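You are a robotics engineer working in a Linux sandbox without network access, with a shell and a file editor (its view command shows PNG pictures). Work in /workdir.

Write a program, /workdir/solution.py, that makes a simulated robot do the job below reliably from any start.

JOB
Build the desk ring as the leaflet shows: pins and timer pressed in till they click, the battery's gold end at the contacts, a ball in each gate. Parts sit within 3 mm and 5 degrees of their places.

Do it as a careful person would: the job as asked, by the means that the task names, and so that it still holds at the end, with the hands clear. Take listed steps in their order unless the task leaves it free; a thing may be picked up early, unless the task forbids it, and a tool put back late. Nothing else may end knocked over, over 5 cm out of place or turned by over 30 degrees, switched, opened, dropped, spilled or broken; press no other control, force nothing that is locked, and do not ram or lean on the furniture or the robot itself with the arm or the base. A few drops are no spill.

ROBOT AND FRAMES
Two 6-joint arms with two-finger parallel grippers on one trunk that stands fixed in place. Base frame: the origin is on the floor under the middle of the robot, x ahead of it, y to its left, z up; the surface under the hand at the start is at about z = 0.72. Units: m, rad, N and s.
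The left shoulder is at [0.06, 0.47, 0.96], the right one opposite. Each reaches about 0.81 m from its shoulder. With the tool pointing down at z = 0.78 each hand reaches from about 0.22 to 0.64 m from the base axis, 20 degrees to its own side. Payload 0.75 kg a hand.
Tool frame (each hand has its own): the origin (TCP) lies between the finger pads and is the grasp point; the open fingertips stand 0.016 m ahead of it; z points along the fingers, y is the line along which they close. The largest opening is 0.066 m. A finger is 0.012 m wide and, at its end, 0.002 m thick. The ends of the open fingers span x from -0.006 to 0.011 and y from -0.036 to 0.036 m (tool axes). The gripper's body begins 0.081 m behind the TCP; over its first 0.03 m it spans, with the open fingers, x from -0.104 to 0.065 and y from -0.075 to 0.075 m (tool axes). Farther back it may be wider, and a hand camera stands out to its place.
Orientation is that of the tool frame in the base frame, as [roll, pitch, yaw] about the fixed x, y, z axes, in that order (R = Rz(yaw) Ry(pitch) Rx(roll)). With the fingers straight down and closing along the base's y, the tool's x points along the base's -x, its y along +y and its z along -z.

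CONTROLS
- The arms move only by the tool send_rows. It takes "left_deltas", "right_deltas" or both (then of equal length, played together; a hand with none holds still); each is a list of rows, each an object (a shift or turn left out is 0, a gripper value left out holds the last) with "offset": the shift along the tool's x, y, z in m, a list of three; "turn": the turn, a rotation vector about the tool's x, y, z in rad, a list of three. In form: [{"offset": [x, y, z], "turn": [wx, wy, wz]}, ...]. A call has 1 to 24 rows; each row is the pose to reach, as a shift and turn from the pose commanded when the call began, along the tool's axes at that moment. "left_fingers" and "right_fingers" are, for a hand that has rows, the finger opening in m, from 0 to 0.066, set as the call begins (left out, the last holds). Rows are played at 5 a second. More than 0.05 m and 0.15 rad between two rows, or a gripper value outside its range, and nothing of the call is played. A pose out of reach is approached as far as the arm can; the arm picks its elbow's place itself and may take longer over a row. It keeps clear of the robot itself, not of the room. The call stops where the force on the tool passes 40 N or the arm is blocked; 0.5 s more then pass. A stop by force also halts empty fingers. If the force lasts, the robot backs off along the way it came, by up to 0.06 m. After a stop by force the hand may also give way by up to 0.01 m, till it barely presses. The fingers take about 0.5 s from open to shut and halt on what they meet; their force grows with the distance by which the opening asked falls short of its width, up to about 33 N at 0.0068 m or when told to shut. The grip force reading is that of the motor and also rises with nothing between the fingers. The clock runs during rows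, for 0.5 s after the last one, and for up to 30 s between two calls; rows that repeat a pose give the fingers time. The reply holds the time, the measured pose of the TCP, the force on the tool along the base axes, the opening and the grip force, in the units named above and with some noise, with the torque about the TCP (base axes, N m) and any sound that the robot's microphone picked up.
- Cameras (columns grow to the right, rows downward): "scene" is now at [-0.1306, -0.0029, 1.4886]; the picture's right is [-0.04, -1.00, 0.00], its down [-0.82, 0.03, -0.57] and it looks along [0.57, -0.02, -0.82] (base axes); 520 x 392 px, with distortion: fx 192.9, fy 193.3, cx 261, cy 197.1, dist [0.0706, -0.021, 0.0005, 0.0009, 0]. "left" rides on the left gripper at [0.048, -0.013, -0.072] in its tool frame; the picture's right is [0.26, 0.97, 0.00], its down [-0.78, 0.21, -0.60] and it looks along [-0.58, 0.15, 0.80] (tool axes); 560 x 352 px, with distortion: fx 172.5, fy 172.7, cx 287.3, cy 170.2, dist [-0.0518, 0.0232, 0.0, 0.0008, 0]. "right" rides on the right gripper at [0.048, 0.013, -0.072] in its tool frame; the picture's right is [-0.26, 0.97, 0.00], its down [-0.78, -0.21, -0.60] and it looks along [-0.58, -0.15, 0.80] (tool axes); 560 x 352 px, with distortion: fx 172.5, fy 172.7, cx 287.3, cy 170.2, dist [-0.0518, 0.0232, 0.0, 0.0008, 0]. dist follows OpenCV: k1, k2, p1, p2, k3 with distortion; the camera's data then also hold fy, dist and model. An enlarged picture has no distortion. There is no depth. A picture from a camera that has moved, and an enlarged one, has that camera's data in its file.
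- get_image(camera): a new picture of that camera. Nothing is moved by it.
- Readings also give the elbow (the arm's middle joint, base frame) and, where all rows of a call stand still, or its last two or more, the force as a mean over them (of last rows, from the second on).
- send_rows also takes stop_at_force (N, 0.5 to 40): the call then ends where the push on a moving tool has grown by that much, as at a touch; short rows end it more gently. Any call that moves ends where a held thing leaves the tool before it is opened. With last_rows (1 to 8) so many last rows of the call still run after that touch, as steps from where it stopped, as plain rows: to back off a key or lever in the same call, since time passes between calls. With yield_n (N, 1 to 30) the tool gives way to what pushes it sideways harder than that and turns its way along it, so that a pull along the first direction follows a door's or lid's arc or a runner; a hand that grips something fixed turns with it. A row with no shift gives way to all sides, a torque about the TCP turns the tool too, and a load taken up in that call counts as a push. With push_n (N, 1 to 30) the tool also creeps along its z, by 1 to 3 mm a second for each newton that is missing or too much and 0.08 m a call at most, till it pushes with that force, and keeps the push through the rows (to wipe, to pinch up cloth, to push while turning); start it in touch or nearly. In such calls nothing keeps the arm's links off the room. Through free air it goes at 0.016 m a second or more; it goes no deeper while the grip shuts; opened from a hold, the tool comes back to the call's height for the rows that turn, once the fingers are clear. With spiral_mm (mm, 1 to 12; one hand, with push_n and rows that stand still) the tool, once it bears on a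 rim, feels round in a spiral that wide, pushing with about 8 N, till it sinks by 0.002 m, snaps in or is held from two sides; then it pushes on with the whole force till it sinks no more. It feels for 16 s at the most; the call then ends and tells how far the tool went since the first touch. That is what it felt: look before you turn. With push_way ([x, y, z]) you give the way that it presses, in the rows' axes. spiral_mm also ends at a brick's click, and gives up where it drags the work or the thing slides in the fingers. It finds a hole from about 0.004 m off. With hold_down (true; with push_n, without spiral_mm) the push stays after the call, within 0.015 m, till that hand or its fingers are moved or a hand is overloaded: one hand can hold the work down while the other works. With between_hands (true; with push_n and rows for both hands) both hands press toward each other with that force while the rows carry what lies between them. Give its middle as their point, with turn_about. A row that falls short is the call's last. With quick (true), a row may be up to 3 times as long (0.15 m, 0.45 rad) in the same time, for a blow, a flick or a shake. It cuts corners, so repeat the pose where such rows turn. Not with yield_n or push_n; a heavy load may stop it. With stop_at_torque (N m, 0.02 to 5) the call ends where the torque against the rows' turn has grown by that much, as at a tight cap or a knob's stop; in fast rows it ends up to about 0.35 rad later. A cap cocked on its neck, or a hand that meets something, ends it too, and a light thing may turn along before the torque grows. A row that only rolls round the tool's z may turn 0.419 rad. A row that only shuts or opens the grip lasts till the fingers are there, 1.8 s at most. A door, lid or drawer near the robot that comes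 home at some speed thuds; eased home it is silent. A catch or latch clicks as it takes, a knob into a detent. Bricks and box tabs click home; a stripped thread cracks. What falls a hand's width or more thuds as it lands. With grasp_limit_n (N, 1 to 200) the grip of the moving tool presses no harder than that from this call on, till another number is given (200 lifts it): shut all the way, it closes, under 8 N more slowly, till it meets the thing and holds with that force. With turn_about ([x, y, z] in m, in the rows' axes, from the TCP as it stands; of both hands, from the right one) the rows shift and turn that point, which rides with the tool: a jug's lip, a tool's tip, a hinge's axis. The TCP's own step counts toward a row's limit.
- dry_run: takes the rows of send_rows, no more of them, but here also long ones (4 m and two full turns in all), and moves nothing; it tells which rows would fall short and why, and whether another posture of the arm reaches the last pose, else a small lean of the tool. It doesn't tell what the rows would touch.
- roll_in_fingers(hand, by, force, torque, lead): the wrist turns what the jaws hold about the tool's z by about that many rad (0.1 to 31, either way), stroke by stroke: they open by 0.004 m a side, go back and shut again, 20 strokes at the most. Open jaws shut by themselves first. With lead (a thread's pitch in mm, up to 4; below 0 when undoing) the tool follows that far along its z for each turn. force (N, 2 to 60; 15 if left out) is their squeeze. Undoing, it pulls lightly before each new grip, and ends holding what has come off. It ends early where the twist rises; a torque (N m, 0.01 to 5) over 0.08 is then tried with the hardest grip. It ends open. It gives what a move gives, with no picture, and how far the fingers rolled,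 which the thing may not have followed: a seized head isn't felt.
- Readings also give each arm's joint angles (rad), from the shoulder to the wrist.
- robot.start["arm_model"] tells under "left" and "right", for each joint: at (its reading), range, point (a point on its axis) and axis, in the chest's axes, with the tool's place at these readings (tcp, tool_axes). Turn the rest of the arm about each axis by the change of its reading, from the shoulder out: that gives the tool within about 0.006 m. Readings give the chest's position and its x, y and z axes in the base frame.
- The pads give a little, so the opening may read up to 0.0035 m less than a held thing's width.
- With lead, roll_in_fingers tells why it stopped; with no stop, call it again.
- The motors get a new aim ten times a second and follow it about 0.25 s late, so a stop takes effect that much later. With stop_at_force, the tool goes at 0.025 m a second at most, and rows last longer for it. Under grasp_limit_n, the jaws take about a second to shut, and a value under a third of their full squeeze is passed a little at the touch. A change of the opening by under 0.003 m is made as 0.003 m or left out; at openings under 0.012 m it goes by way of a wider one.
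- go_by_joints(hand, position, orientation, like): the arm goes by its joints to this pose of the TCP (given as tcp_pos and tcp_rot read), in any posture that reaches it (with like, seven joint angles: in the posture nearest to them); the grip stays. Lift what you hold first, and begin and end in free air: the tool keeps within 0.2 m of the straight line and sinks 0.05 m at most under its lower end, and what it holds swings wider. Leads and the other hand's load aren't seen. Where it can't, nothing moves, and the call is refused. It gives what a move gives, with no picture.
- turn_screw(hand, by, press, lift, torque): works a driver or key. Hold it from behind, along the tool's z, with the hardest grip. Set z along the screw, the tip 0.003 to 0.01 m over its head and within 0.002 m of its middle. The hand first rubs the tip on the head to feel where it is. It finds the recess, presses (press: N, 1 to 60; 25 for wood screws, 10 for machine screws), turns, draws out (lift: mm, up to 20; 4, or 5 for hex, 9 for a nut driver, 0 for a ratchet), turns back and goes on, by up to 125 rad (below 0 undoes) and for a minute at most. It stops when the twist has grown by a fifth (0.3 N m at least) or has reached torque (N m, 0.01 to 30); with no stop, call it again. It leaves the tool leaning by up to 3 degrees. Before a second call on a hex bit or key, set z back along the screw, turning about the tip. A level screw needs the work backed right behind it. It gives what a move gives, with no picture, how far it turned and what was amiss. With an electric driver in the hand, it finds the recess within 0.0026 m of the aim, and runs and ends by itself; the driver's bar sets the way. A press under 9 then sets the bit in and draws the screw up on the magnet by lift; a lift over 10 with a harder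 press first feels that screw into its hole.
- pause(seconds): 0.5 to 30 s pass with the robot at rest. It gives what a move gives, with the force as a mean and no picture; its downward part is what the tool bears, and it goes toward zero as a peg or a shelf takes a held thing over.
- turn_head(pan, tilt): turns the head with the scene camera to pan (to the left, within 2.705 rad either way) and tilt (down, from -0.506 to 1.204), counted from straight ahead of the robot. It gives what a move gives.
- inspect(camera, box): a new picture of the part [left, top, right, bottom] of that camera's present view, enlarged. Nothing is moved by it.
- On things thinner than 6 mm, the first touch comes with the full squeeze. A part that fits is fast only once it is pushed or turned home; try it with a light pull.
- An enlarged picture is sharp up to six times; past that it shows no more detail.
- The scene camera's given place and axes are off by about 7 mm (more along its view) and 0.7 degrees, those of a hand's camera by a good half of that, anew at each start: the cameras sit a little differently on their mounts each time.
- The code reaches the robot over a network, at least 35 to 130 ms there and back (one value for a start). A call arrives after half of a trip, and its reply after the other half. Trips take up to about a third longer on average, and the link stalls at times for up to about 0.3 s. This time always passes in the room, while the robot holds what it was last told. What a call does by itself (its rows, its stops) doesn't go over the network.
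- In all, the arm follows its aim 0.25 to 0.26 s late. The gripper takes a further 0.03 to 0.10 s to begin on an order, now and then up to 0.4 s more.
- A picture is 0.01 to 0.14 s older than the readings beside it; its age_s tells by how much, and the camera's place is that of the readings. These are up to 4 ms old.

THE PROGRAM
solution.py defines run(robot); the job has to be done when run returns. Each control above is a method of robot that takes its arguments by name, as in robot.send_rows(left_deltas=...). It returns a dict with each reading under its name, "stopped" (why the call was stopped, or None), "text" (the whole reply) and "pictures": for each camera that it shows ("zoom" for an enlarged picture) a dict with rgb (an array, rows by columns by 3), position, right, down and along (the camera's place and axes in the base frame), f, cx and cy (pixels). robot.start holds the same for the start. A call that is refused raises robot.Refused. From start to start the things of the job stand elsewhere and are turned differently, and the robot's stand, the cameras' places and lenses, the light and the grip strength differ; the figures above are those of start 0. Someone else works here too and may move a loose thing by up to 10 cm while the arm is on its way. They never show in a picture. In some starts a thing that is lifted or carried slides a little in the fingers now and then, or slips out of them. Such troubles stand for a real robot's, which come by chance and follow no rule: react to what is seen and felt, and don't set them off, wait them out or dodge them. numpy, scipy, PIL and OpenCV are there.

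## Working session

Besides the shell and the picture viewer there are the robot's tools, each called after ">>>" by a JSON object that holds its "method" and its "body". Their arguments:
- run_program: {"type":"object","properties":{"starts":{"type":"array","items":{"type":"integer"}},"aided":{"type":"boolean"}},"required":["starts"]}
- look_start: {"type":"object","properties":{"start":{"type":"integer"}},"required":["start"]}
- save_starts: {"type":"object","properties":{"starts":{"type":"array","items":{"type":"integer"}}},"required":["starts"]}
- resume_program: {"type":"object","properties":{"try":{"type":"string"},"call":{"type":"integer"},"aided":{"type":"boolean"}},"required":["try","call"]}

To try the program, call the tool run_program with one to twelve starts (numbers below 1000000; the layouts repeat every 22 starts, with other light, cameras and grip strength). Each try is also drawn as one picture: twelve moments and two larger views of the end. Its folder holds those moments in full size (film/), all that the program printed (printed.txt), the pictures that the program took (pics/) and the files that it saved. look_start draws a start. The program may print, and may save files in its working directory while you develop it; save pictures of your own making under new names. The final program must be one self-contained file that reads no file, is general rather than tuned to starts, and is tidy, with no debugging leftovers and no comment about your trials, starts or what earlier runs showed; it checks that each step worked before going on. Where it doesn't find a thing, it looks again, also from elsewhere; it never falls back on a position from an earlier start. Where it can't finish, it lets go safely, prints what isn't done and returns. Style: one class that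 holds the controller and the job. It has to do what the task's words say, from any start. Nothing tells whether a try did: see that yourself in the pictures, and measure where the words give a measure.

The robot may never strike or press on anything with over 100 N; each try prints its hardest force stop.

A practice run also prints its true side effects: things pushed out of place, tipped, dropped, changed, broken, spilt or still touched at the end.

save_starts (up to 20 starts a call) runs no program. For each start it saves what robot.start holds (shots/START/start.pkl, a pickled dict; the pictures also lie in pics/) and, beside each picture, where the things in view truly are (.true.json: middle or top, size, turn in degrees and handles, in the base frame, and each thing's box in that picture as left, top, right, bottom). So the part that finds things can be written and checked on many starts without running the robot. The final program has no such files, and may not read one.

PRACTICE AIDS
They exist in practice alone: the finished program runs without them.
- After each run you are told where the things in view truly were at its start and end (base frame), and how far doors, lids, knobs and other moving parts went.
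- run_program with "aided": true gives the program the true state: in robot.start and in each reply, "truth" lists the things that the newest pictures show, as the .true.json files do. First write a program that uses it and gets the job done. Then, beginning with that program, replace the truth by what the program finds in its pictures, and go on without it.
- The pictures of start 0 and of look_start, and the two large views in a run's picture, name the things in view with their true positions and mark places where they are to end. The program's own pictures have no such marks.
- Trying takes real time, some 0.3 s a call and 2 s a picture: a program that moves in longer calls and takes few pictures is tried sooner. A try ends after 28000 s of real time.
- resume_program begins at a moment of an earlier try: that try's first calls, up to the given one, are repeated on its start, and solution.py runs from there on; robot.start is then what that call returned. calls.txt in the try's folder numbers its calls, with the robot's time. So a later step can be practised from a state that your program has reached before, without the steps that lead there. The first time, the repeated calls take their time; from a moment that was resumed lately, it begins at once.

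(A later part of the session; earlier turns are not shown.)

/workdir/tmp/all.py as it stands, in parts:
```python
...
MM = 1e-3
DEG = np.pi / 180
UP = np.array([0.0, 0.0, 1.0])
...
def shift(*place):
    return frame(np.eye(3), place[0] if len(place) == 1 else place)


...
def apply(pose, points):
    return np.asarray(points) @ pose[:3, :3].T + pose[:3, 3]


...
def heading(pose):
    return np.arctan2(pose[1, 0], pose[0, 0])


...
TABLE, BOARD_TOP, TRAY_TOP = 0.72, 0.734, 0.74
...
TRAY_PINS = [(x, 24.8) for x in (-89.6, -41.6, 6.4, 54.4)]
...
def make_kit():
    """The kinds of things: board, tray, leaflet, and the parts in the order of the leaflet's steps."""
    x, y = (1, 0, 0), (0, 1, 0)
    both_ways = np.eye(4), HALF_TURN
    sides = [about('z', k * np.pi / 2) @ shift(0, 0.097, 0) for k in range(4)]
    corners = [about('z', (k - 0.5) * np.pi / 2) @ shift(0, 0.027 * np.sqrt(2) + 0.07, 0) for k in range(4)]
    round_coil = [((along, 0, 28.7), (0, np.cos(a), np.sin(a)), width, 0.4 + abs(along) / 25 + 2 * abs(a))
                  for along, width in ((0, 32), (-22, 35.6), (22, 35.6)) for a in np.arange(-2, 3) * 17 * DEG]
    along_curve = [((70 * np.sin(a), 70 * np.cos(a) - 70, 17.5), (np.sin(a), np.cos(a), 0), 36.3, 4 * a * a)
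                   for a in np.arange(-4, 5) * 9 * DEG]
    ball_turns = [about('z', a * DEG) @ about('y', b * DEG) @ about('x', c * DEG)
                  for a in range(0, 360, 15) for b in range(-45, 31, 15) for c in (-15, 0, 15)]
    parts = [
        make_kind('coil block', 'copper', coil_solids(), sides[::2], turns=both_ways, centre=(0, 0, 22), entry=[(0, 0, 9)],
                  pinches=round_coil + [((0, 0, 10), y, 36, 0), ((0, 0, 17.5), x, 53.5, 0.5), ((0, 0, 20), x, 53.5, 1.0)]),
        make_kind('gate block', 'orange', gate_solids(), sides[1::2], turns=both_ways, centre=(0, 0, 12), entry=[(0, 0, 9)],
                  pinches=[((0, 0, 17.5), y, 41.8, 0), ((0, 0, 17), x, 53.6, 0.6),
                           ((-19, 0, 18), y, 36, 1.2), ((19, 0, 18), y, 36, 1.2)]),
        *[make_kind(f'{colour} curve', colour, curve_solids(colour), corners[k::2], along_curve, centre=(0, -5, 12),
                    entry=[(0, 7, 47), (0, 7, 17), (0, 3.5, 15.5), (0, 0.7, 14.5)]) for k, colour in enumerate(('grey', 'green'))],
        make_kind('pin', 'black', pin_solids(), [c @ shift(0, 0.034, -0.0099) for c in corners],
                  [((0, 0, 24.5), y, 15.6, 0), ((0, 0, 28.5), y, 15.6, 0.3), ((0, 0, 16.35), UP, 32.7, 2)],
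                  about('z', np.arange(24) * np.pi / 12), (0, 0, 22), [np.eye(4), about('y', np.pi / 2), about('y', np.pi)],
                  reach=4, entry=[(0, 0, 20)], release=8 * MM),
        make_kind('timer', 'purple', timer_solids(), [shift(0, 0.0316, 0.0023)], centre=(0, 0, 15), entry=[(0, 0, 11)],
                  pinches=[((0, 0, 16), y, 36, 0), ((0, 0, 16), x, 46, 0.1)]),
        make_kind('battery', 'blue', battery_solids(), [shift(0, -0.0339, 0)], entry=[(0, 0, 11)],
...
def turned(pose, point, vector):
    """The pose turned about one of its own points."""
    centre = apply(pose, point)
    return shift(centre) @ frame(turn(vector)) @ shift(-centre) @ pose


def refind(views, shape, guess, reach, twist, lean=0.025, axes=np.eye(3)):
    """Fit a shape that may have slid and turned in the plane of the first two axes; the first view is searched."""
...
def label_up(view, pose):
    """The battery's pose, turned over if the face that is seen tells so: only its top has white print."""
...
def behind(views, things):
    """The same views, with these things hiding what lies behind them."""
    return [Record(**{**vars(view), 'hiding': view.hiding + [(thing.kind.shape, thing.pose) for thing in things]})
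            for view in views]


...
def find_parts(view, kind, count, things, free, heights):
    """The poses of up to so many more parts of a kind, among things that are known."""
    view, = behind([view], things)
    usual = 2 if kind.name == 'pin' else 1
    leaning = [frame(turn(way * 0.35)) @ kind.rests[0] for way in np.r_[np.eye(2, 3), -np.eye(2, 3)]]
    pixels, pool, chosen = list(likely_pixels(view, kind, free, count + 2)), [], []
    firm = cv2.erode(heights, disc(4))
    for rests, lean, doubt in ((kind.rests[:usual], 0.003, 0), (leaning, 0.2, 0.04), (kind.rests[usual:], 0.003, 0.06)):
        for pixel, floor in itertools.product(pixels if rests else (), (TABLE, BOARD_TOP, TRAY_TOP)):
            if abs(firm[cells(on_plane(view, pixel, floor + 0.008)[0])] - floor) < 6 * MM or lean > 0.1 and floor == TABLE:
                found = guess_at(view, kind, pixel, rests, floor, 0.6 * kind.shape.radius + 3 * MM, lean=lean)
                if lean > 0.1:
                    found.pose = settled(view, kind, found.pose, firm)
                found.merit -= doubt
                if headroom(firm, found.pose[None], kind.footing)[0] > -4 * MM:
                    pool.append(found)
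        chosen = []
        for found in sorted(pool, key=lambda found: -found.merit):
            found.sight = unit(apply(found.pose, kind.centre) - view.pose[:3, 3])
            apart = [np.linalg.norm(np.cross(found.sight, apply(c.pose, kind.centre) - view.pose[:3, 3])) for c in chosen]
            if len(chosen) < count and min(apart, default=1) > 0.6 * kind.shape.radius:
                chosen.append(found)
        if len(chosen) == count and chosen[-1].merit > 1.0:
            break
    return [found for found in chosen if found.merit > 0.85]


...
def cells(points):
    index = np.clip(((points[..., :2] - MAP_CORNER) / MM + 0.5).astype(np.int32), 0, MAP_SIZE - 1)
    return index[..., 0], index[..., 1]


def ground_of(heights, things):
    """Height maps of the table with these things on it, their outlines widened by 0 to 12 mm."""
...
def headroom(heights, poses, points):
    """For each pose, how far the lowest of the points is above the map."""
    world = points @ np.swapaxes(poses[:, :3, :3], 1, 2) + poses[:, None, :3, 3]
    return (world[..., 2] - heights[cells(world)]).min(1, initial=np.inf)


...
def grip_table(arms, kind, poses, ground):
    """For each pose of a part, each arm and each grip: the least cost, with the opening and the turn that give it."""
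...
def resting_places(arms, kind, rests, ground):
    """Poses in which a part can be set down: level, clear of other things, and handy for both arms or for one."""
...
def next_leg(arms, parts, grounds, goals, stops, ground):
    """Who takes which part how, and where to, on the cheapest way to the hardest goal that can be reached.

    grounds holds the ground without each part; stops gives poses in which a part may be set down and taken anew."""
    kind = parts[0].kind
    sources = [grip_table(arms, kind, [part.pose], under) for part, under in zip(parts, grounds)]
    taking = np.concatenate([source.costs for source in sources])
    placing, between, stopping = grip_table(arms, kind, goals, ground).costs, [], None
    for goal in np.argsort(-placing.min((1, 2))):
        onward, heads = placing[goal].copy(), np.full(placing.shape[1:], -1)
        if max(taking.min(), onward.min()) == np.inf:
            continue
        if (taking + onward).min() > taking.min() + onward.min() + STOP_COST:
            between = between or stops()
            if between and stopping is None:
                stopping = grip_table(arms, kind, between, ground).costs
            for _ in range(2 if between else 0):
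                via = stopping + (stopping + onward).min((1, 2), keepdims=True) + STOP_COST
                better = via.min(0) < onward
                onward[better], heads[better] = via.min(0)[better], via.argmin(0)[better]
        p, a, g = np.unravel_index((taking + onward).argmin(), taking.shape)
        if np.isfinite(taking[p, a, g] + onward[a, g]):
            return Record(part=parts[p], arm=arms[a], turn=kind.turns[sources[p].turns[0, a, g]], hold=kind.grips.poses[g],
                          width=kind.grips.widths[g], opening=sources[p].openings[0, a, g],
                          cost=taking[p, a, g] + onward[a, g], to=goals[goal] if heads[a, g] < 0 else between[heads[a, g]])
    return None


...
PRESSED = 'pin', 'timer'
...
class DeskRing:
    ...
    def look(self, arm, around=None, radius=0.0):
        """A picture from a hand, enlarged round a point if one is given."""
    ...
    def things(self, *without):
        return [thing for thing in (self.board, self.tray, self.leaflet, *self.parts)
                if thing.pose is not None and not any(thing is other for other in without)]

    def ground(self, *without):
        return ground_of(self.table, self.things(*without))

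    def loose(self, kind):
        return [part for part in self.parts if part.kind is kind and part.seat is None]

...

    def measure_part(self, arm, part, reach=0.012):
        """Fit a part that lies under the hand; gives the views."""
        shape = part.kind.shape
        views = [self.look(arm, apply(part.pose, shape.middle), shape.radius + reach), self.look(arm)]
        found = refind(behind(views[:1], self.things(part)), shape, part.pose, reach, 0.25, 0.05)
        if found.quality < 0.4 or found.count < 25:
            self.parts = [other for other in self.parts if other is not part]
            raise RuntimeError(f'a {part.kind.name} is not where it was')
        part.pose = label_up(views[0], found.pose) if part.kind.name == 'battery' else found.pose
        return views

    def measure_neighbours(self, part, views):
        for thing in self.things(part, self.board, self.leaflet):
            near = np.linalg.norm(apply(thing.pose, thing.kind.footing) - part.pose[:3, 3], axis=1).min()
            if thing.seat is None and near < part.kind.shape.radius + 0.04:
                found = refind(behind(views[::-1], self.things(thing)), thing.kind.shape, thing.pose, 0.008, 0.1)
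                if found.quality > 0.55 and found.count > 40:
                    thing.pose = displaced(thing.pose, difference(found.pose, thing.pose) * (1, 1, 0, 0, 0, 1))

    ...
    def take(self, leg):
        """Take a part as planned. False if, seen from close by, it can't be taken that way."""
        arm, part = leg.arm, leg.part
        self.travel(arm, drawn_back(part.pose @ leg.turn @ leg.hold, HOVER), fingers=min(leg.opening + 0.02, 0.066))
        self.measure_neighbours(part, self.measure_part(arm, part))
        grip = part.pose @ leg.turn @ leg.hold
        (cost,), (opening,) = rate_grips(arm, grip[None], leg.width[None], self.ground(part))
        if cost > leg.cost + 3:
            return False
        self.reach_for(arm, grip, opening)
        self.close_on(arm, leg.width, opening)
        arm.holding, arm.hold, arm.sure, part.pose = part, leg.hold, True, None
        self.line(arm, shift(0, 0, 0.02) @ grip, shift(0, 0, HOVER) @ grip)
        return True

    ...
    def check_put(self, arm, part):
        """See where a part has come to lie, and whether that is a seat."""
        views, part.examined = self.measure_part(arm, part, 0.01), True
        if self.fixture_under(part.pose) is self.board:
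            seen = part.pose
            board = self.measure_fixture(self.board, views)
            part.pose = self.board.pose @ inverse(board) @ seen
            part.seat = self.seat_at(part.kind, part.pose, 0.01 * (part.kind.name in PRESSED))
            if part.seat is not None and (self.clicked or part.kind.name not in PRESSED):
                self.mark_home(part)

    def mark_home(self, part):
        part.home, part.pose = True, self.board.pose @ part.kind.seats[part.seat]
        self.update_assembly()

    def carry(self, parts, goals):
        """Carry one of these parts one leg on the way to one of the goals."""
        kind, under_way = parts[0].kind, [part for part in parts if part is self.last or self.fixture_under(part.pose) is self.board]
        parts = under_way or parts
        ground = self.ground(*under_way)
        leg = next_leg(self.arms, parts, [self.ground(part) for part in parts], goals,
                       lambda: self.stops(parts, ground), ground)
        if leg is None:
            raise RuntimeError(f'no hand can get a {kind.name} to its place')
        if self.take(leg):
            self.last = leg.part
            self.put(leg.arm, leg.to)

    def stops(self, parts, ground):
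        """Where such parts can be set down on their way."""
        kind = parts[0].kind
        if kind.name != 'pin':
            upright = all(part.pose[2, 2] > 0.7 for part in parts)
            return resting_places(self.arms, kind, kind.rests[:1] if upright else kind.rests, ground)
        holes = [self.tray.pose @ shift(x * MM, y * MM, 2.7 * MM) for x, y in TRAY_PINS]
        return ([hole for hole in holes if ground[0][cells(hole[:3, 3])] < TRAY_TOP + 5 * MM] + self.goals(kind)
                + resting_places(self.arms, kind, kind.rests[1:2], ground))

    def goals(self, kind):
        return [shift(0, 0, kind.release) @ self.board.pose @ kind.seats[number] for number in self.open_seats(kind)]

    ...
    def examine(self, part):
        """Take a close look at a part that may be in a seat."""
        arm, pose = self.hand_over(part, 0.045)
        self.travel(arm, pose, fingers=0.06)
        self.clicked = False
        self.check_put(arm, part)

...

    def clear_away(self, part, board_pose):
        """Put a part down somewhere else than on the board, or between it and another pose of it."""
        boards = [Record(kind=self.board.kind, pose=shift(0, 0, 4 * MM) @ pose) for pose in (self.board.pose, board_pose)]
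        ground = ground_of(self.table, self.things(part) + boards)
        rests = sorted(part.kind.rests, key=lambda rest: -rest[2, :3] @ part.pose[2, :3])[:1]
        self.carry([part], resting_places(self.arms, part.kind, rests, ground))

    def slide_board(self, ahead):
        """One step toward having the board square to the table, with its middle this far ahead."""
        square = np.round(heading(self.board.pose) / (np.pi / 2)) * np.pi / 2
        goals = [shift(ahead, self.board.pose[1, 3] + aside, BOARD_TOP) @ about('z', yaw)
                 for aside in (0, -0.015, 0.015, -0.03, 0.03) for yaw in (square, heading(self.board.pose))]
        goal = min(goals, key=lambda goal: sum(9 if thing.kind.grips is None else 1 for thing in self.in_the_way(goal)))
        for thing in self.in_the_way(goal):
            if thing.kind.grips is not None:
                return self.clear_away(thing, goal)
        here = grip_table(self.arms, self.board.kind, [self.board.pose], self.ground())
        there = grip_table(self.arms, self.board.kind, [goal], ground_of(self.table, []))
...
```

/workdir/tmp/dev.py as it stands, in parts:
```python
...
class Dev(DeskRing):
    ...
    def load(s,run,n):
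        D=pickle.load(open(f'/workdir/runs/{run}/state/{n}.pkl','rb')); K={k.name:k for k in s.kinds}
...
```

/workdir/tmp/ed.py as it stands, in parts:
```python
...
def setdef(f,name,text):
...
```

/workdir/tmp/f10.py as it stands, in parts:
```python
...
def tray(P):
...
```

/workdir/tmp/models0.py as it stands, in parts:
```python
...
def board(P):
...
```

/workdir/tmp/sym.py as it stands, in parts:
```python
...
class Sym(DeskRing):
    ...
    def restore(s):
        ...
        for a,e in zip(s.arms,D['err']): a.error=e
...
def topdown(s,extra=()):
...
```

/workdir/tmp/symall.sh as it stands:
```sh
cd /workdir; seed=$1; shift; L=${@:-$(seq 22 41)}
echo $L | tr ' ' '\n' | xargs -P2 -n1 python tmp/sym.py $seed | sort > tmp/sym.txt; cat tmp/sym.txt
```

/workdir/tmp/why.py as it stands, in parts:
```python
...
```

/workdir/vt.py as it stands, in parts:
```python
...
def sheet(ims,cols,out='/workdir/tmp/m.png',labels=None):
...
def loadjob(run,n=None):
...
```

```bash
cd /workdir; cat tmp/sym.txt | cut -c1-330; python - <<'E'
from tmp.sym import *
import pickle
st=pickle.load(open('shots/0/start.pkl','rb')) if os.path.exists('shots/0/start.pkl') else pickle.load(open(glob.glob('shots/*/start.pkl')[0],'rb'))
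for j in st['arm_model']['left']['joints'] if isinstance(st['arm_model']['left'],dict) and 'joints' in st['arm_model']['left'] else [st['arm_model']['left']]: print(j)
s=Sym(36).restore(); im=topdown(s)
ims=[]
for p in s.loose(s.K['pin']):
    c=apply(p.pose,p.kind.shape.middle); print(c,p.pose[:3,2])
    x,y=(850-1-cells(c)[0]),(1350-1-cells(c)[1]); ims.append(cv2.resize(im[x-70:x+70,y-70:y+70],None,fx=3,fy=3,interpolation=cv2.INTER_NEAREST))
j=loadjob('021_start24'); im=topdown(j); print(j.n,[(p.kind.name,p.pose[:3,3].round(3),p.pose[:3,2].round(2),p.seat,p.home) for p in j.parts if not p.home], j.board.pose[:3,3], j.edge)
ims.append(im[100:,250:950])
sheet(ims,2)
E
```

```text
22 OK  28s B coiR1 coiR1 gatR1 gatR1 greL4 greR2 greL7 greL1 greL2 pinR3 pinR0 pinR0 pinR8 pinR6x pinR7 P P P P timR0 P batL2 balR3 balR8
23 OK  65s B coiR4 coiL0 coiR5 gatR1 gatL0 gatR7 gatL4 greL3 greL4 greL0 greL0 pinR4 pinR9 pinR7 pinR10 pinR10 pinR10 pinL9 pinR11 pinL7 P P B P P timR7 timL3 P batL1 balR4 balL5
24 OK  68s B batL5 B batR3 B pinL8 B pinR6 B coiR8 coiL0 coiR8 coiL0 gatR1 gatR4 gatL0 greL2 greL4 greL0 greL0 pinR4 pinR7 pinR12 pinL8 pinR17 pinL6 P P B P P timR6 timL4 P batR8 batL2 balL3 balR5 balL3
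25 OK  52s B coiR4 coiL1 coiR3 gatR0 gatR5 gatL0 greL6 greL4 greL0 greL0 greL0 pinR3 pinR9 pinL6 pinR11 pinL9 pinR11 pinL9x pinL9 P P P P timR2 P batL1 balR3 balR14 balL3
26 OK  49s B coiR2 coiL0 coiR6 coiL0 gatR1 gatR2 gatL0 greL0 greL2 greL0 greL0 pinR3 pinL4 pinR10 pinL9 pinR10 pinL8 P P P P timR2 timL0 P batL1 balR5 balL3 balR5
27 OK  13s B coiR1 coiR3 gatR2 gatL0 gatR0 greL0 greL6 greR3 greL1 greL1 pinR4 pinR1 pinR0 pinR0 P P P P timR2 P batL1 balR5 balR3
28 OK  24s B coiR1 coiR1 gatR1 gatR0 greL0 greL7 greR2 greL1 greL2 pinR4 pinR0 pinR0 pinR8 pinR6 P P P P timR3 P batL3 balR4 balR3
29 OK  41s B batL9 B batL7 B coiR1 coiR0 gatR2 gatL0 gatR0 greL0 greL7 greL4 greL0 greL0 pinR1 pinR7 pinR11 pinR7 pinR12 pinR5 P P P P timR0 P batL1 balR5 balR3
30 OK  50s B coiR0 coiR1 gatR1 gatR0 greL1 greL5 greR1 greL3 greR1 greL0 pinR9 pinR9 pinL6 pinR10 pinR8 pinR12 pinR7 P P P P timR0 P batL3 batR1 balR3 balR3
31 FAIL 10s B batR2 B coiR3 coiR7 gatR1 gatR3 gatL0 greL13 greR5 <no hand can get a grey curve to it>
32 FAIL 9s B coiR2 coiR2 gatR2 gatL0 gatR5 greL16 greL8 greR6 <no hand can get a grey curve to it>
33 FAIL 5s B coiR4 coiL0 <no hand can get a coil block to it>
34 OK  39s B coiR0 coiR0 gatR1 gatR0 greL1 greL4 greR0 greL2 greR0 greL0 pinR1 pinR8 pinR10 pinR8 pinR10 pinR7 P P P P timR0 P batL3 batR1 balR3 balR4
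35 OK  27s B coiR0 coiR0 gatR0 gatR1 greL0 greL3 greR1 greL1 greL3 greR1 pinR1 pinR0 pinR8 pinR11 pinR7 P P P P timR1 P batL1 balR3 balR3
36 FAIL 20s B coiR1 coiR5 gatR2 gatL0 gatR0 greL4 greL0 greL0 greL0 pinR1 pinR0 pinR9 pinL7 <no hand can get a pin to its place>
37 OK  23s B coiR1 coiR2 gatR2 gatR0 greL0 greL7 greR4 greL0 greL2 pinR3 pinR4 pinR0 pinR0 P P P P timR0 P batL1 balR3 balR5
38 OK  34s B coiR3 coiR0 gatR0 gatR3 gatL0 greL8 greR6 greL1 greL0 greL3 greL0 pinR1 pinR4 pinR5 pinR10 pinL8 P P P P timR3 P batL1 balR6 balL3 balR3
39 FAIL 7s B coiR2 coiR8 gatR3 gatR4 greR7 <no hand can get a grey curve to it>
40 FAIL 23s B coiR0 coiR2 coiL0 gatR1 gatR1 greL0 greL0 greL6 greL0 pinR1 pinR0 pinR0 pinR9 pinR7 P P P P timR0 P batL1 balR4 <no hand can get a ball to its plac>
41 OK  33s B coiR4 coiR4 gatR3 gatL0 gatR0 greL13 greR6 greL0 greL0 greL3 greL1 pinR1 pinR5 pinR5 pinR10 pinL8 P P B P P timR2 P batL1 balR8 balL4 balR3
{'at': [0.99449, 0.72466, 0.0, 0.75765, -0.00035, 1.67552, 0.99222], 'range': [[-3.05433, 3.05433], [-1.81514, 1.22173], [0.0, 0.0], [0.03491, 3.10669], [-3.05433, 3.05433], [-1.8326, 2.19911], [-3.05433, 3.05433]], 'point': [[0.06, 0.47, -0.048], [0.06, 0.47, 0.0], [0.06, 0.47, 0.0], [0.1927, 0.2659, 0.1851], [0.3012, 0.0988, 0.2028], [0.3555, 0.0153, 0.2116], [0.3546, 0.0168, 0.1069]], 'axis': [[0.0, 0.0, -1.0], [0.8385, 0.545, 0.0], [0.0, 0.0, 0.0], [0.8385, 0.545, 0.0], [-0.5428, 0.8352, -0.0883], [0.8384, 0.545, 0.0004], [0.0085, -0.0138, 0.9999]], 'slides': [False, False, False, False, False, False, False], 'tcp': [0.3539, 0.0181, 0.0119], 'tool_axes': [[-1.0, 0.0014, 0.0077], [0.0015, 0.9999, 0.0138], [-0.0077, 0.0138, -0.9999]]}
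[ 0.3481 -0.1534  0.7278] [-0.6828  0.7306 -0.    ]
597 [('battery', array([ 0.562, -0.046,  0.718]), array([0.02, 0.04, 1.  ]), None, False), ('timer', array([ 0.413, -0.257,  0.74 ]), array([ 0., -0.,  1.]), None, False), ('pin', array([0.516, 0.022, 0.732]), array([0.01, 0.  , 1.  ]), 0, False), ('pin', array([ 0.488, -0.019,  0.728]), array([ 0.7 , -0.71,  0.01]), None, False), ('pin', array([0.313, 0.018, 0.731]), array([-0.02,  0.01,  1.  ]), 3, False), ('pin', array([0.312, 0.22 , 0.731]), array([-0.02, -0.02,  1.  ]), 2, False), ('ball', array([ 0.355, -0.062,  0.728]), array([0., 0., 1.]), None, False), ('ball', array([ 0.361, -0.193,  0.728]), array([ 0., -0.,  1.]), None, False)] [0.4134 0.1197 0.734 ] 0.3349710176672108
```

View /workdir/tmp/m.png

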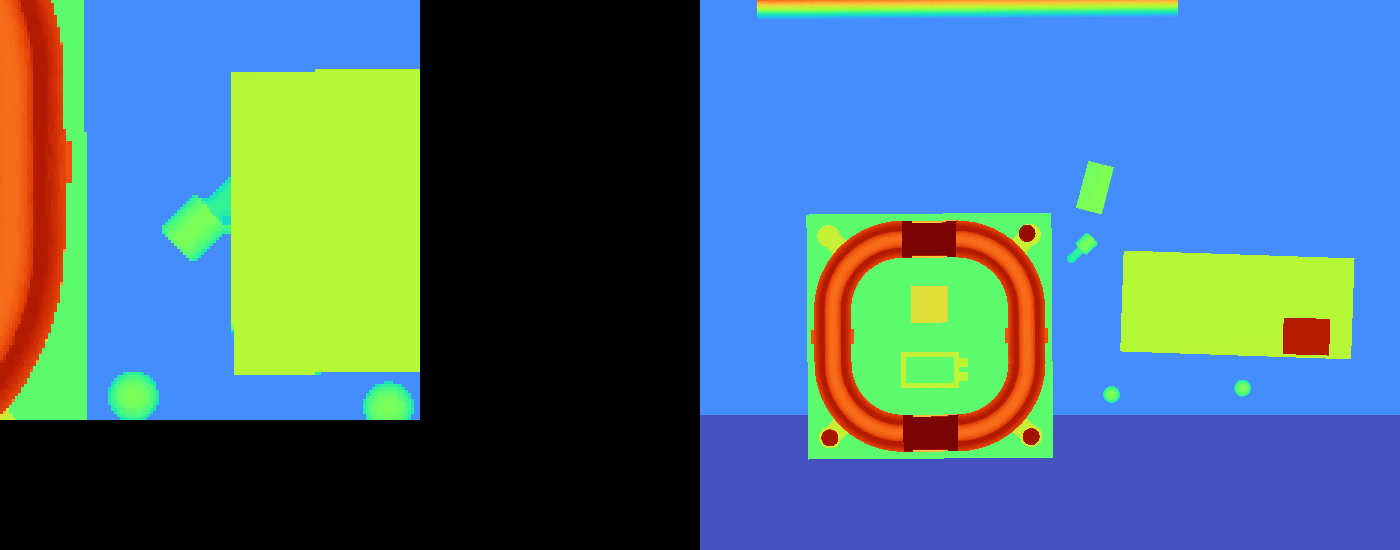

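```bash
cd /workdir; ls shots | tr '\n' ' '; ls shots/36 shots/36/pics; python - <<'E'
from tmp.sym import *
f=glob.glob('shots/36/pics/*scene.true.json')[0]
T=json.load(open(f)); T=T if isinstance(T,list) else T['things']
for t in T:
    if 'pin' in t['name'] or 'tray' in t['name'] or 'ball' in t['name']: print({k:v for k,v in t.items() if k!='box'})
D=pickle.load(open('tmp/det36.pkl','rb'))
for n,X in D['things']:
    if n in('pin','tray','ball'): print(n,apply(X,(0,0,.0164 if n=='pin' else 0)),X[:3,2].round(2),round(heading(X)/DEG))
j=loadjob('021_start24'); kind=j.K['pin']; p=j.loose(kind)[0]; ground=j.ground(p)
src=grip_table(j.arms,kind,[p.pose],ground).costs[0]; goals=j.goals(kind); pl=grip_table(j.arms,kind,goals,ground).costs
st=j.stops([p],ground); S=grip_table(j.arms,kind,st,ground).costs
print('grips',len(kind.grips.costs))
for g in range(len(kind.grips.costs)):
    if np.isfinite(src[:,g]).any() or np.isfinite(pl[:,:,g]).any():
        G=kind.grips.poses[g]; print(g,(G[:3,3]*1e3).round(0),G[:3,2].round(2),'take',src[:,g].round(1),'goal',pl[0,:,g].round(1),'holes',S[:4,:,g].min(0).round(1),'lying',S[5:,:,g].min(0).round(1))
E
```

```text
0 1 10 11 12 13 14 15 16 17 18 19 2 3 4 5 6 7 8 9 ls: cannot access 'shots/36': No such file or directory
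ls: cannot access 'shots/36/pics': No such file or directory
Traceback (most recent call last):
  File "<stdin>", line 2, in <module>
IndexError: list index out of range
```

```bash
cd /workdir; python - <<'E'
from tmp.sym import *
f=glob.glob('shots/14/pics/*scene.true.json')[0]
T=json.load(open(f)); T=T if isinstance(T,list) else T['things']
for t in T:
    if 'pin' in t['name'] or 'tray' in t['name'] or 'ball' in t['name']: print({k:v for k,v in t.items() if k!='box'})
D=pickle.load(open('tmp/det36.pkl','rb'))
for n,X in D['things']:
    if n in('pin','tray','ball'): print(n,apply(X,(0,0,.0164 if n=='pin' else 0)),X[:3,2].round(2),round(heading(X)/DEG))
j=loadjob('021_start24'); kind=j.K['pin']; p=j.loose(kind)[0]; ground=j.ground(p)
src=grip_table(j.arms,kind,[p.pose],ground).costs[0]; goals=j.goals(kind); pl=grip_table(j.arms,kind,goals,ground).costs
st=j.stops([p],ground); S=grip_table(j.arms,kind,st,ground).costs
print('grips',len(kind.grips.costs))
for g in range(len(kind.grips.costs)):
    if np.isfinite(src[:,g]).any() or np.isfinite(pl[:,:,g]).any():
        G=kind.grips.poses[g]; print(g,(G[:3,3]*1e3).round(0),G[:3,2].round(2),'take',src[:,g].round(1),'goal',pl[0,:,g].round(1),'holes',S[:4,:,g].min(0).round(1),'lying',S[5:,:,g].min(0).round(1))
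E
```

```text
{'name': 'runner ball', 'centre': [0.287, -0.126, 0.728], 'size': [0.016, 0.016, 0.016], 'yaw': 97.0, 'tilt': 0, 'foot_top_z': [0.72, 0.736]}
{'name': 'ring pin', 'centre': [0.337, -0.14, 0.728], 'size': [0.016, 0.016, 0.033], 'yaw': 133.0, 'tilt': 90, 'foot_top_z': [0.72, 0.736]}
{'name': 'ring pin', 'centre': [0.37, -0.233, 0.74], 'size': [0.016, 0.016, 0.033], 'yaw': -90.0, 'tilt': 0, 'foot_top_z': [0.723, 0.756]}
{'name': 'ring pin', 'centre': [0.37, -0.281, 0.74], 'size': [0.016, 0.016, 0.033], 'yaw': -90.0, 'tilt': 0, 'foot_top_z': [0.723, 0.756]}
{'name': 'ring pin', 'centre': [0.419, -0.259, 0.728], 'size': [0.016, 0.016, 0.033], 'yaw': 161.0, 'tilt': 90, 'foot_top_z': [0.72, 0.736]}
tray [ 0.345  -0.2753  0.7198] [ 0. -0.  1.] -90
pin [ 0.3697 -0.2811  0.7391] [-0.  0.  1.] 0
pin [ 0.3694 -0.2333  0.7391] [-0.  0.  1.] 0
pin [ 0.3481 -0.1534  0.7278] [-0.68  0.73 -0.  ] -52
pin [ 0.4181 -0.2585  0.7278] [ 0.95 -0.32 -0.  ] 134
ball [ 0.2827 -0.2119  0.728 ] [ 0. -0.  1.] 0
ball [ 0.2864 -0.127   0.728 ] [-0. -0.  1.] 0
grips 144
0 [ 0.  0. 36.] [-0.  0. -1.] take [inf inf] goal [inf  0.] holes [0.2 inf] lying [inf inf]
1 [ 2.  0. 36.] [-0.13  0.   -0.99] take [inf inf] goal [inf 0.1] holes [0.5 inf] lying [inf inf]
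2 [ 3.  0. 36.] [-0.26  0.   -0.97] take [inf inf] goal [inf 0.2] holes [0.9 inf] lying [inf inf]
3 [ 5.  0. 36.] [-0.38  0.   -0.92] take [inf inf] goal [inf 0.5] holes [1.4 inf] lying [inf inf]
4 [ 6.  0. 35.] [-0.5   0.   -0.87] take [inf inf] goal [inf 0.9] holes [ 2. inf] lying [inf inf]
5 [ 7.  0. 34.] [-0.61  0.   -0.79] take [inf inf] goal [inf 1.6] holes [inf inf] lying [4.9 5.4]
6 [ 8.  0. 33.] [-0.71  0.   -0.71] take [inf inf] goal [inf 2.8] holes [inf inf] lying [3.3 3.3]
40 [-10.   0.  31.] [ 0.87  0.   -0.5 ] take [inf inf] goal [inf 5.3] holes [inf inf] lying [1.6 1.6]
41 [-10.   0.  32.] [ 0.79  0.   -0.61] take [inf inf] goal [inf  4.] holes [inf inf] lying [2.3 2.8]
42 [-8.  0. 33.] [ 0.71  0.   -0.71] take [inf inf] goal [inf 3.1] holes [inf inf] lying [inf inf]
43 [-7.  0. 34.] [ 0.61  0.   -0.79] take [inf inf] goal [inf 1.9] holes [inf inf] lying [inf inf]
44 [-6.  0. 35.] [ 0.5   0.   -0.87] take [inf inf] goal [inf 1.2] holes [2.3 inf] lying [inf inf]
45 [-5.  0. 36.] [ 0.38  0.   -0.92] take [inf inf] goal [inf 0.7] holes [1.6 inf] lying [inf inf]
46 [-3.  0. 36.] [ 0.26  0.   -0.97] take [inf inf] goal [inf 0.4] holes [1.1 inf] lying [inf inf]
47 [-2.  0. 36.] [ 0.13  0.   -0.99] take [inf inf] goal [inf 0.1] holes [0.6 inf] lying [inf inf]
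48 [ 0.  0. 40.] [-0.  0. -1.] take [inf inf] goal [inf 0.2] holes [0.2 inf] lying [inf inf]
49 [ 2.  0. 40.] [-0.13  0.   -0.99] take [inf inf] goal [inf 0.2] holes [0.2 inf] lying [inf inf]
50 [ 3.  0. 40.] [-0.26  0.   -0.97] take [inf inf] goal [inf 0.4] holes [0.4 inf] lying [inf inf]
51 [ 5.  0. 40.] [-0.38  0.   -0.92] take [inf inf] goal [inf 0.6] holes [0.6 inf] lying [inf inf]
52 [ 6.  0. 39.] [-0.5   0.   -0.87] take [inf inf] goal [inf  1.] holes [ 1. inf] lying [inf inf]
53 [ 7.  0. 38.] [-0.61  0.   -0.79] take [inf inf] goal [inf 1.7] holes [1.5 inf] lying [5.  5.5]
54 [ 8.  0. 37.] [-0.71  0.   -0.71] take [inf inf] goal [inf 2.9] holes [2.1 inf] lying [3.4 3.4]
55 [10.  0. 36.] [-0.79  0.   -0.61] take [inf inf] goal [inf 4.7] holes [inf inf] lying [2.7 2.7]
88 [-10.   0.  35.] [ 0.87  0.   -0.5 ] take [inf inf] goal [inf  5.] holes [4.7 7.2] lying [1.7 1.7]
89 [-10.   0.  36.] [ 0.79  0.   -0.61] take [inf inf] goal [inf 4.2] holes [3.3 5. ] lying [2.5 3. ]
90 [-8.  0. 37.] [ 0.71  0.   -0.71] take [inf inf] goal [inf 2.7] holes [2.5 4.5] lying [inf inf]
91 [-7.  0. 38.] [ 0.61  0.   -0.79] take [inf inf] goal [inf 1.9] holes [1.8 4.2] lying [inf inf]
92 [-6.  0. 39.] [ 0.5   0.   -0.87] take [inf inf] goal [inf 1.3] holes [1.3 inf] lying [inf inf]
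93 [-5.  0. 40.] [ 0.38  0.   -0.92] take [inf inf] goal [inf 0.9] holes [0.8 inf] lying [inf inf]
94 [-3.  0. 40.] [ 0.26  0.   -0.97] take [inf inf] goal [inf 0.5] holes [0.5 inf] lying [inf inf]
95 [-2.  0. 40.] [ 0.13  0.   -0.99] take [inf inf] goal [inf 0.3] holes [0.3 inf] lying [inf inf]
```

```bash
cd /workdir; cp -r src src_bak2; python - <<'E'
from tmp.ed import *
rep('c',"""    along_curve = [(""","""    coil_ends = [((0, 13 * np.sin(a), 28.7 + 13 * np.cos(a)), x, 53.3, 1.0) for a in np.arange(8) * 45 * DEG]
    lug = [((0, 34, 5.5), (np.cos(a), np.sin(a), 0), 21.4, 3) for a in np.arange(-2, 3) * 12 * DEG]
    along_curve = [(""",
"pinches=round_coil + [((0, 0, 10), y, 36, 0), ((0, 0, 17.5), x, 53.5, 0.5), ((0, 0, 20), x, 53.5, 1.0)]),","pinches=round_coil + coil_ends + [((0, 0, 10), y, 36, 0)]),",
"corners[k::2], along_curve, centre","corners[k::2], along_curve + lug, centre")
rep('g',"""    placing, between, stopping = grip_table(arms, kind, goals, ground).costs, [], None
""","""    placing, between, stopping = grip_table(arms, kind, goals, ground).costs + kind.grips.costs / 2, [], None
""")
rep('e',"if headroom(firm, found.pose[None], kind.footing)[0] > -4 * MM:","if headroom(firm, found.pose[None], kind.footing if found.pose[2, 2] > 0.9 else kind.skin)[0] > -4 * MM:")
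setdef('i','measure_part','''
    def measure_part(self, arm, part, reach=0.012):
        """Fit a part that lies under the hand; gives the views. A pin that lies may point either way."""
        shape, guesses = part.kind.shape, [part.pose]
        if part.kind.name == 'pin' and abs(part.pose[2, 2]) < 0.5:
            guesses.append(turned(part.pose, (0, 0, 0.025), np.pi * UP))
        views = [self.look(arm, apply(part.pose, shape.middle), shape.radius + reach), self.look(arm)]
        found = max((refind(behind(views[:1], self.things(part)), shape, guess, reach, 0.25, 0.05) for guess in guesses),
                    key=lambda found: found.quality * found.count)
        if found.quality < 0.4 or found.count < 25:
            self.parts = [other for other in self.parts if other is not part]
            raise RuntimeError(f'a {part.kind.name} is not where it was')
        part.pose = label_up(views[0], found.pose) if part.kind.name == 'battery' else found.pose
        return views
''')
rep('i',"if found.quality > 0.55 and found.count > 40:","if found.quality > 0.55 and found.count > 20:",
"""        if cost > leg.cost + 3:
            return False
""","""        if cost > leg.cost + 3:
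            arm.mishaps.append(grip)
            return False
""",
"""        if leg is None:
            raise RuntimeError(f'no hand can get a {kind.name} to its place')
        if self.take(leg):
""","""        if leg is None:
            self.get_at(parts)
        elif self.take(leg):
""",
"""    def stops(self, parts, ground):""",'''    def get_at(self, parts):
        """No way is known for these parts: look at them from close by, or take away what lies next to one."""
        for part in parts:
            if not part.examined:
                return self.examine(part)
        self.troubles += 1
        others = [other for other in self.parts if other.seat is None and other.kind is not parts[0].kind]
        gaps = [min(np.linalg.norm(other.pose[:3, 3] - part.pose[:3, 3]) for part in parts) for other in others]
        if min(gaps, default=1) > 0.09:
            raise RuntimeError(f'no hand can get a {parts[0].kind.name} to its place')
        self.clear_away(others[np.argmin(gaps)], self.board.pose)

    def free_holes(self, ground):
        holes = [self.tray.pose @ shift(x * MM, y * MM, 2.7 * MM) for x, y in TRAY_PINS]
        return [hole for hole in holes if ground[0][cells(hole[:3, 3])] < TRAY_TOP + 5 * MM]

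    def stops(self, parts, ground):''',
"""        holes = [self.tray.pose @ shift(x * MM, y * MM, 2.7 * MM) for x, y in TRAY_PINS]
        return ([hole for hole in holes if ground[0][cells(hole[:3, 3])] < TRAY_TOP + 5 * MM] + self.goals(kind)
                + resting_places(self.arms, kind, kind.rests[1:2], ground))
""","""        return self.free_holes(ground) + self.goals(kind) + resting_places(self.arms, kind, kind.rests[1:2], ground)
""",
"""            if part.seat is not None and (self.clicked or part.kind.name not in PRESSED):
                self.mark_home(part)
""","""            if part.seat is not None and (self.clicked or part.kind.name not in PRESSED):
                self.mark_home(part)
        else:
            self.measure_neighbours(part, views)
""")
setdef('i','clear_away','''
    def clear_away(self, part, board_pose):
        """Put a part where it stays handy, away from the finished ring at its present place and at another."""
        kind, ring = part.kind, [Record(kind=part.kind, pose=part.pose)]
        for pose in (self.board.pose, board_pose):
            ring.append(Record(kind=self.board.kind, pose=shift(0, 0, 4 * MM) @ pose))
            ring += [Record(kind=other, pose=pose @ seat) for other in self.kinds for seat in other.seats]
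        ground = ground_of(self.table, self.things() + ring)
        rests = sorted(kind.rests, key=lambda rest: -rest[2, :3] @ part.pose[2, :3])[:1]
        places = resting_places(self.arms, kind, kind.rests[1:2] if kind.name == 'pin' else rests, ground)
        places += self.free_holes(ground) * (kind.name == 'pin')
        taking = grip_table(self.arms, kind, [part.pose], self.ground(part)).costs
        costs = (taking + 2 * grip_table(self.arms, kind, places, ground).costs).min((1, 2)) if places else np.inf
        if np.min(costs) == np.inf:
            raise RuntimeError(f'no hand can take the {kind.name} out of the way')
        self.carry([part], [places[costs.argmin()]])
''')
rep('i',"kind, ring = part.kind, [Record(kind=part.kind, pose=part.pose)]","kind, ring = part.kind, []")
E
python - <<'E'
from vt import *
b,t,l,K=make_kit()
for k in K: print(k.name,len(k.grips.costs), np.unique(np.round(k.grips.widths*1e3,1),return_counts=True))
k=K[2]; G=k.grips.poses[k.grips.widths<.025]
for a in np.unique(np.round(np.abs(np.arctan(G[:,1,1]/G[:,0,1]))/DEG)): print(a,(np.round(np.abs(np.arctan(G[:,1,1]/G[:,0,1]))/DEG)==a).sum())
E
bash tmp/symall.sh 0 24 31 32 33 39 40
```

```text
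coil block 562 (array([32. , 35.6, 36. , 53.3]), array([ 90, 188,  48, 236]))
gate block 111 (array([36. , 41.8, 53.6]), array([58, 48,  5]))
grey curve 514 (array([21.4, 36.3]), array([170, 344]))
green curve 514 (array([21.4, 36.3]), array([170, 344]))
pin 144 (array([15.6, 32.7]), array([96, 48]))
timer 192 (array([36., 46.]), array([96, 96]))
battery 384 (array([26., 48.]), array([192, 192]))
ball 1 (array([16.]), array([1]))
0.0 60
12.0 110
24 OK  53s B batL0 B pinL0 B coiR6 coiL0 coiR6 coiL0 gatR1 gatR4 gatL0 greL3 greL5 greL0 greL0 pinR4 pinR6 pinL9 pinR10 pinL8x pinL10 P P B P P timR6 timL4 P batL1 balL4 balR5 balL3
31 FAIL 11s B batL0 B coiR4 coiR8 gatR1 gatR3 gatL0 greL14 greR6 E <no hand can get a grey curve to it>
32 OK  38s B coiR3 coiR2 gatR2 gatL0 gatR5 greL17 greL8 greR7 greL10x greL11 greL0 greL0 greL1 pinR5 pinR6 pinR0 pinR9 pinR7 P P B P P timR2 P batL1 balR3 balR6 balL3
33 FAIL 6s B coiR4 coiL0 E <no hand can get a coil block to it>
39 FAIL 9s B coiR2 coiR9 gatR3 gatR4 greR8 E <no hand can get a grey curve to it>
40 FAIL 24s B coiR0 coiR2 coiL0 gatR1 gatR1 greL0 greL0 greL7 greL0 pinR1 pinR1 pinR0 pinR9 pinR7 P P P P timR0 P batL2 balR4 <no hand can get a ball to its plac>
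```

```bash
cd /workdir; python tmp/why.py 31 33 39 40; python - <<'E'
from tmp.sym import *
for n,nm in((31,'grey curve'),(39,'grey curve'),(33,'coil block'),(40,'ball')):
    s=Sym(n).restore(); k=s.K[nm]
    for p in s.loose(k):
        g=s.ground(p); T=grip_table(s.arms,k,[p.pose],g); print(n,p.pose[:3,3],'take',T.costs[0].min(1),np.isfinite(T.costs[0]).sum(1))
        if np.isfinite(T.costs).any() and nm!='ball':
            st=s.stops([p],g); S=grip_table(s.arms,k,st,g).costs; print('  stops',len(st),(S+T.costs).min((0,2)))
E
```

```text
31 grey curve board [0.4232 0.0007] -90
   right [0.6604 0.2255 0.7344] r 0.919 yaw-bearing 41 cost inf n reach 0 best leeway -0.25 [ 0.82  1.39  0.2   0.03  1.54 -1.39]
   left [0.6604 0.2255 0.7344] r 0.648 yaw-bearing 112 cost inf n reach 36 best leeway 0.23 [ 0.45  0.97  1.18 -0.24  0.47  0.41]
   goals [([0.35, 0.08], [0.3, 0.0])]
33 coil block board [0.4245 0.1227] -90
   right [ 0.6714 -0.0912  0.7433] r 0.719 yaw-bearing -129 cost inf n reach 0 best leeway -0.05 [0.39 1.26 0.62 0.61 0.82 1.62]
   left [ 0.6714 -0.0912  0.7433] r 0.830 yaw-bearing -55 cost inf n reach 0 best leeway -0.25 [ 0.7   1.38  0.2   0.14  1.84 -0.99]
   goals [([0.33, 0.12], [1.0, 0.0])]
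39 grey curve board [ 0.4209 -0.0367] -90
   right [0.6526 0.177  0.7344] r 0.877 yaw-bearing 38 cost inf n reach 0 best leeway -0.25 [ 0.78  1.38  0.2   0.03  1.58 -1.35]
   left [0.6526 0.177  0.7344] r 0.661 yaw-bearing 112 cost inf n reach 30 best leeway 0.21 [ 0.58  1.    1.21 -0.72  0.48 -2.09]
   goals [([0.34, 0.04], [0.1, 0.0])]
40 ball board [0.3617 0.0104] 0
   right [ 0.2502 -0.2909  0.728 ] r 0.261 yaw-bearing -43 cost 0.2 n reach 286 best leeway 0.62 [0.61 0.59 2.06 0.17 1.02 0.22]
   left [ 0.2502 -0.2909  0.728 ] r 0.784 yaw-bearing 76 cost inf n reach 0 best leeway -0.25 [ 1.44  1.45  0.2  -0.51  1.19  1.51]
   right [0.4613 0.0106 0.7619] r 0.626 yaw-bearing -140 cost inf n reach 144 best leeway 0.33 [ 0.95  0.88  1.25 -0.4   0.58  0.71]
   left [0.4613 0.0106 0.7619] r 0.610 yaw-bearing -41 cost inf n reach 150 best leeway 0.34 [ 0.75  0.87  1.29  0.6   0.58 -1.43]
   goals [([0.26, 0.01], [3.1, 3.1]), ([0.46, 0.01], [4.1, 3.7])]
31 [0.6662 0.2255 0.7199] take [inf inf] [0 0]
39 [0.6584 0.1766 0.72  ] take [inf inf] [0 0]
33 [ 0.6714 -0.0912  0.72  ] take [inf inf] [0 0]
40 [ 0.2502 -0.2909  0.728 ] take [0.2059    inf] [1 0]
40 [0.4613 0.0106 0.7619] take [inf inf] [0 0]
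```

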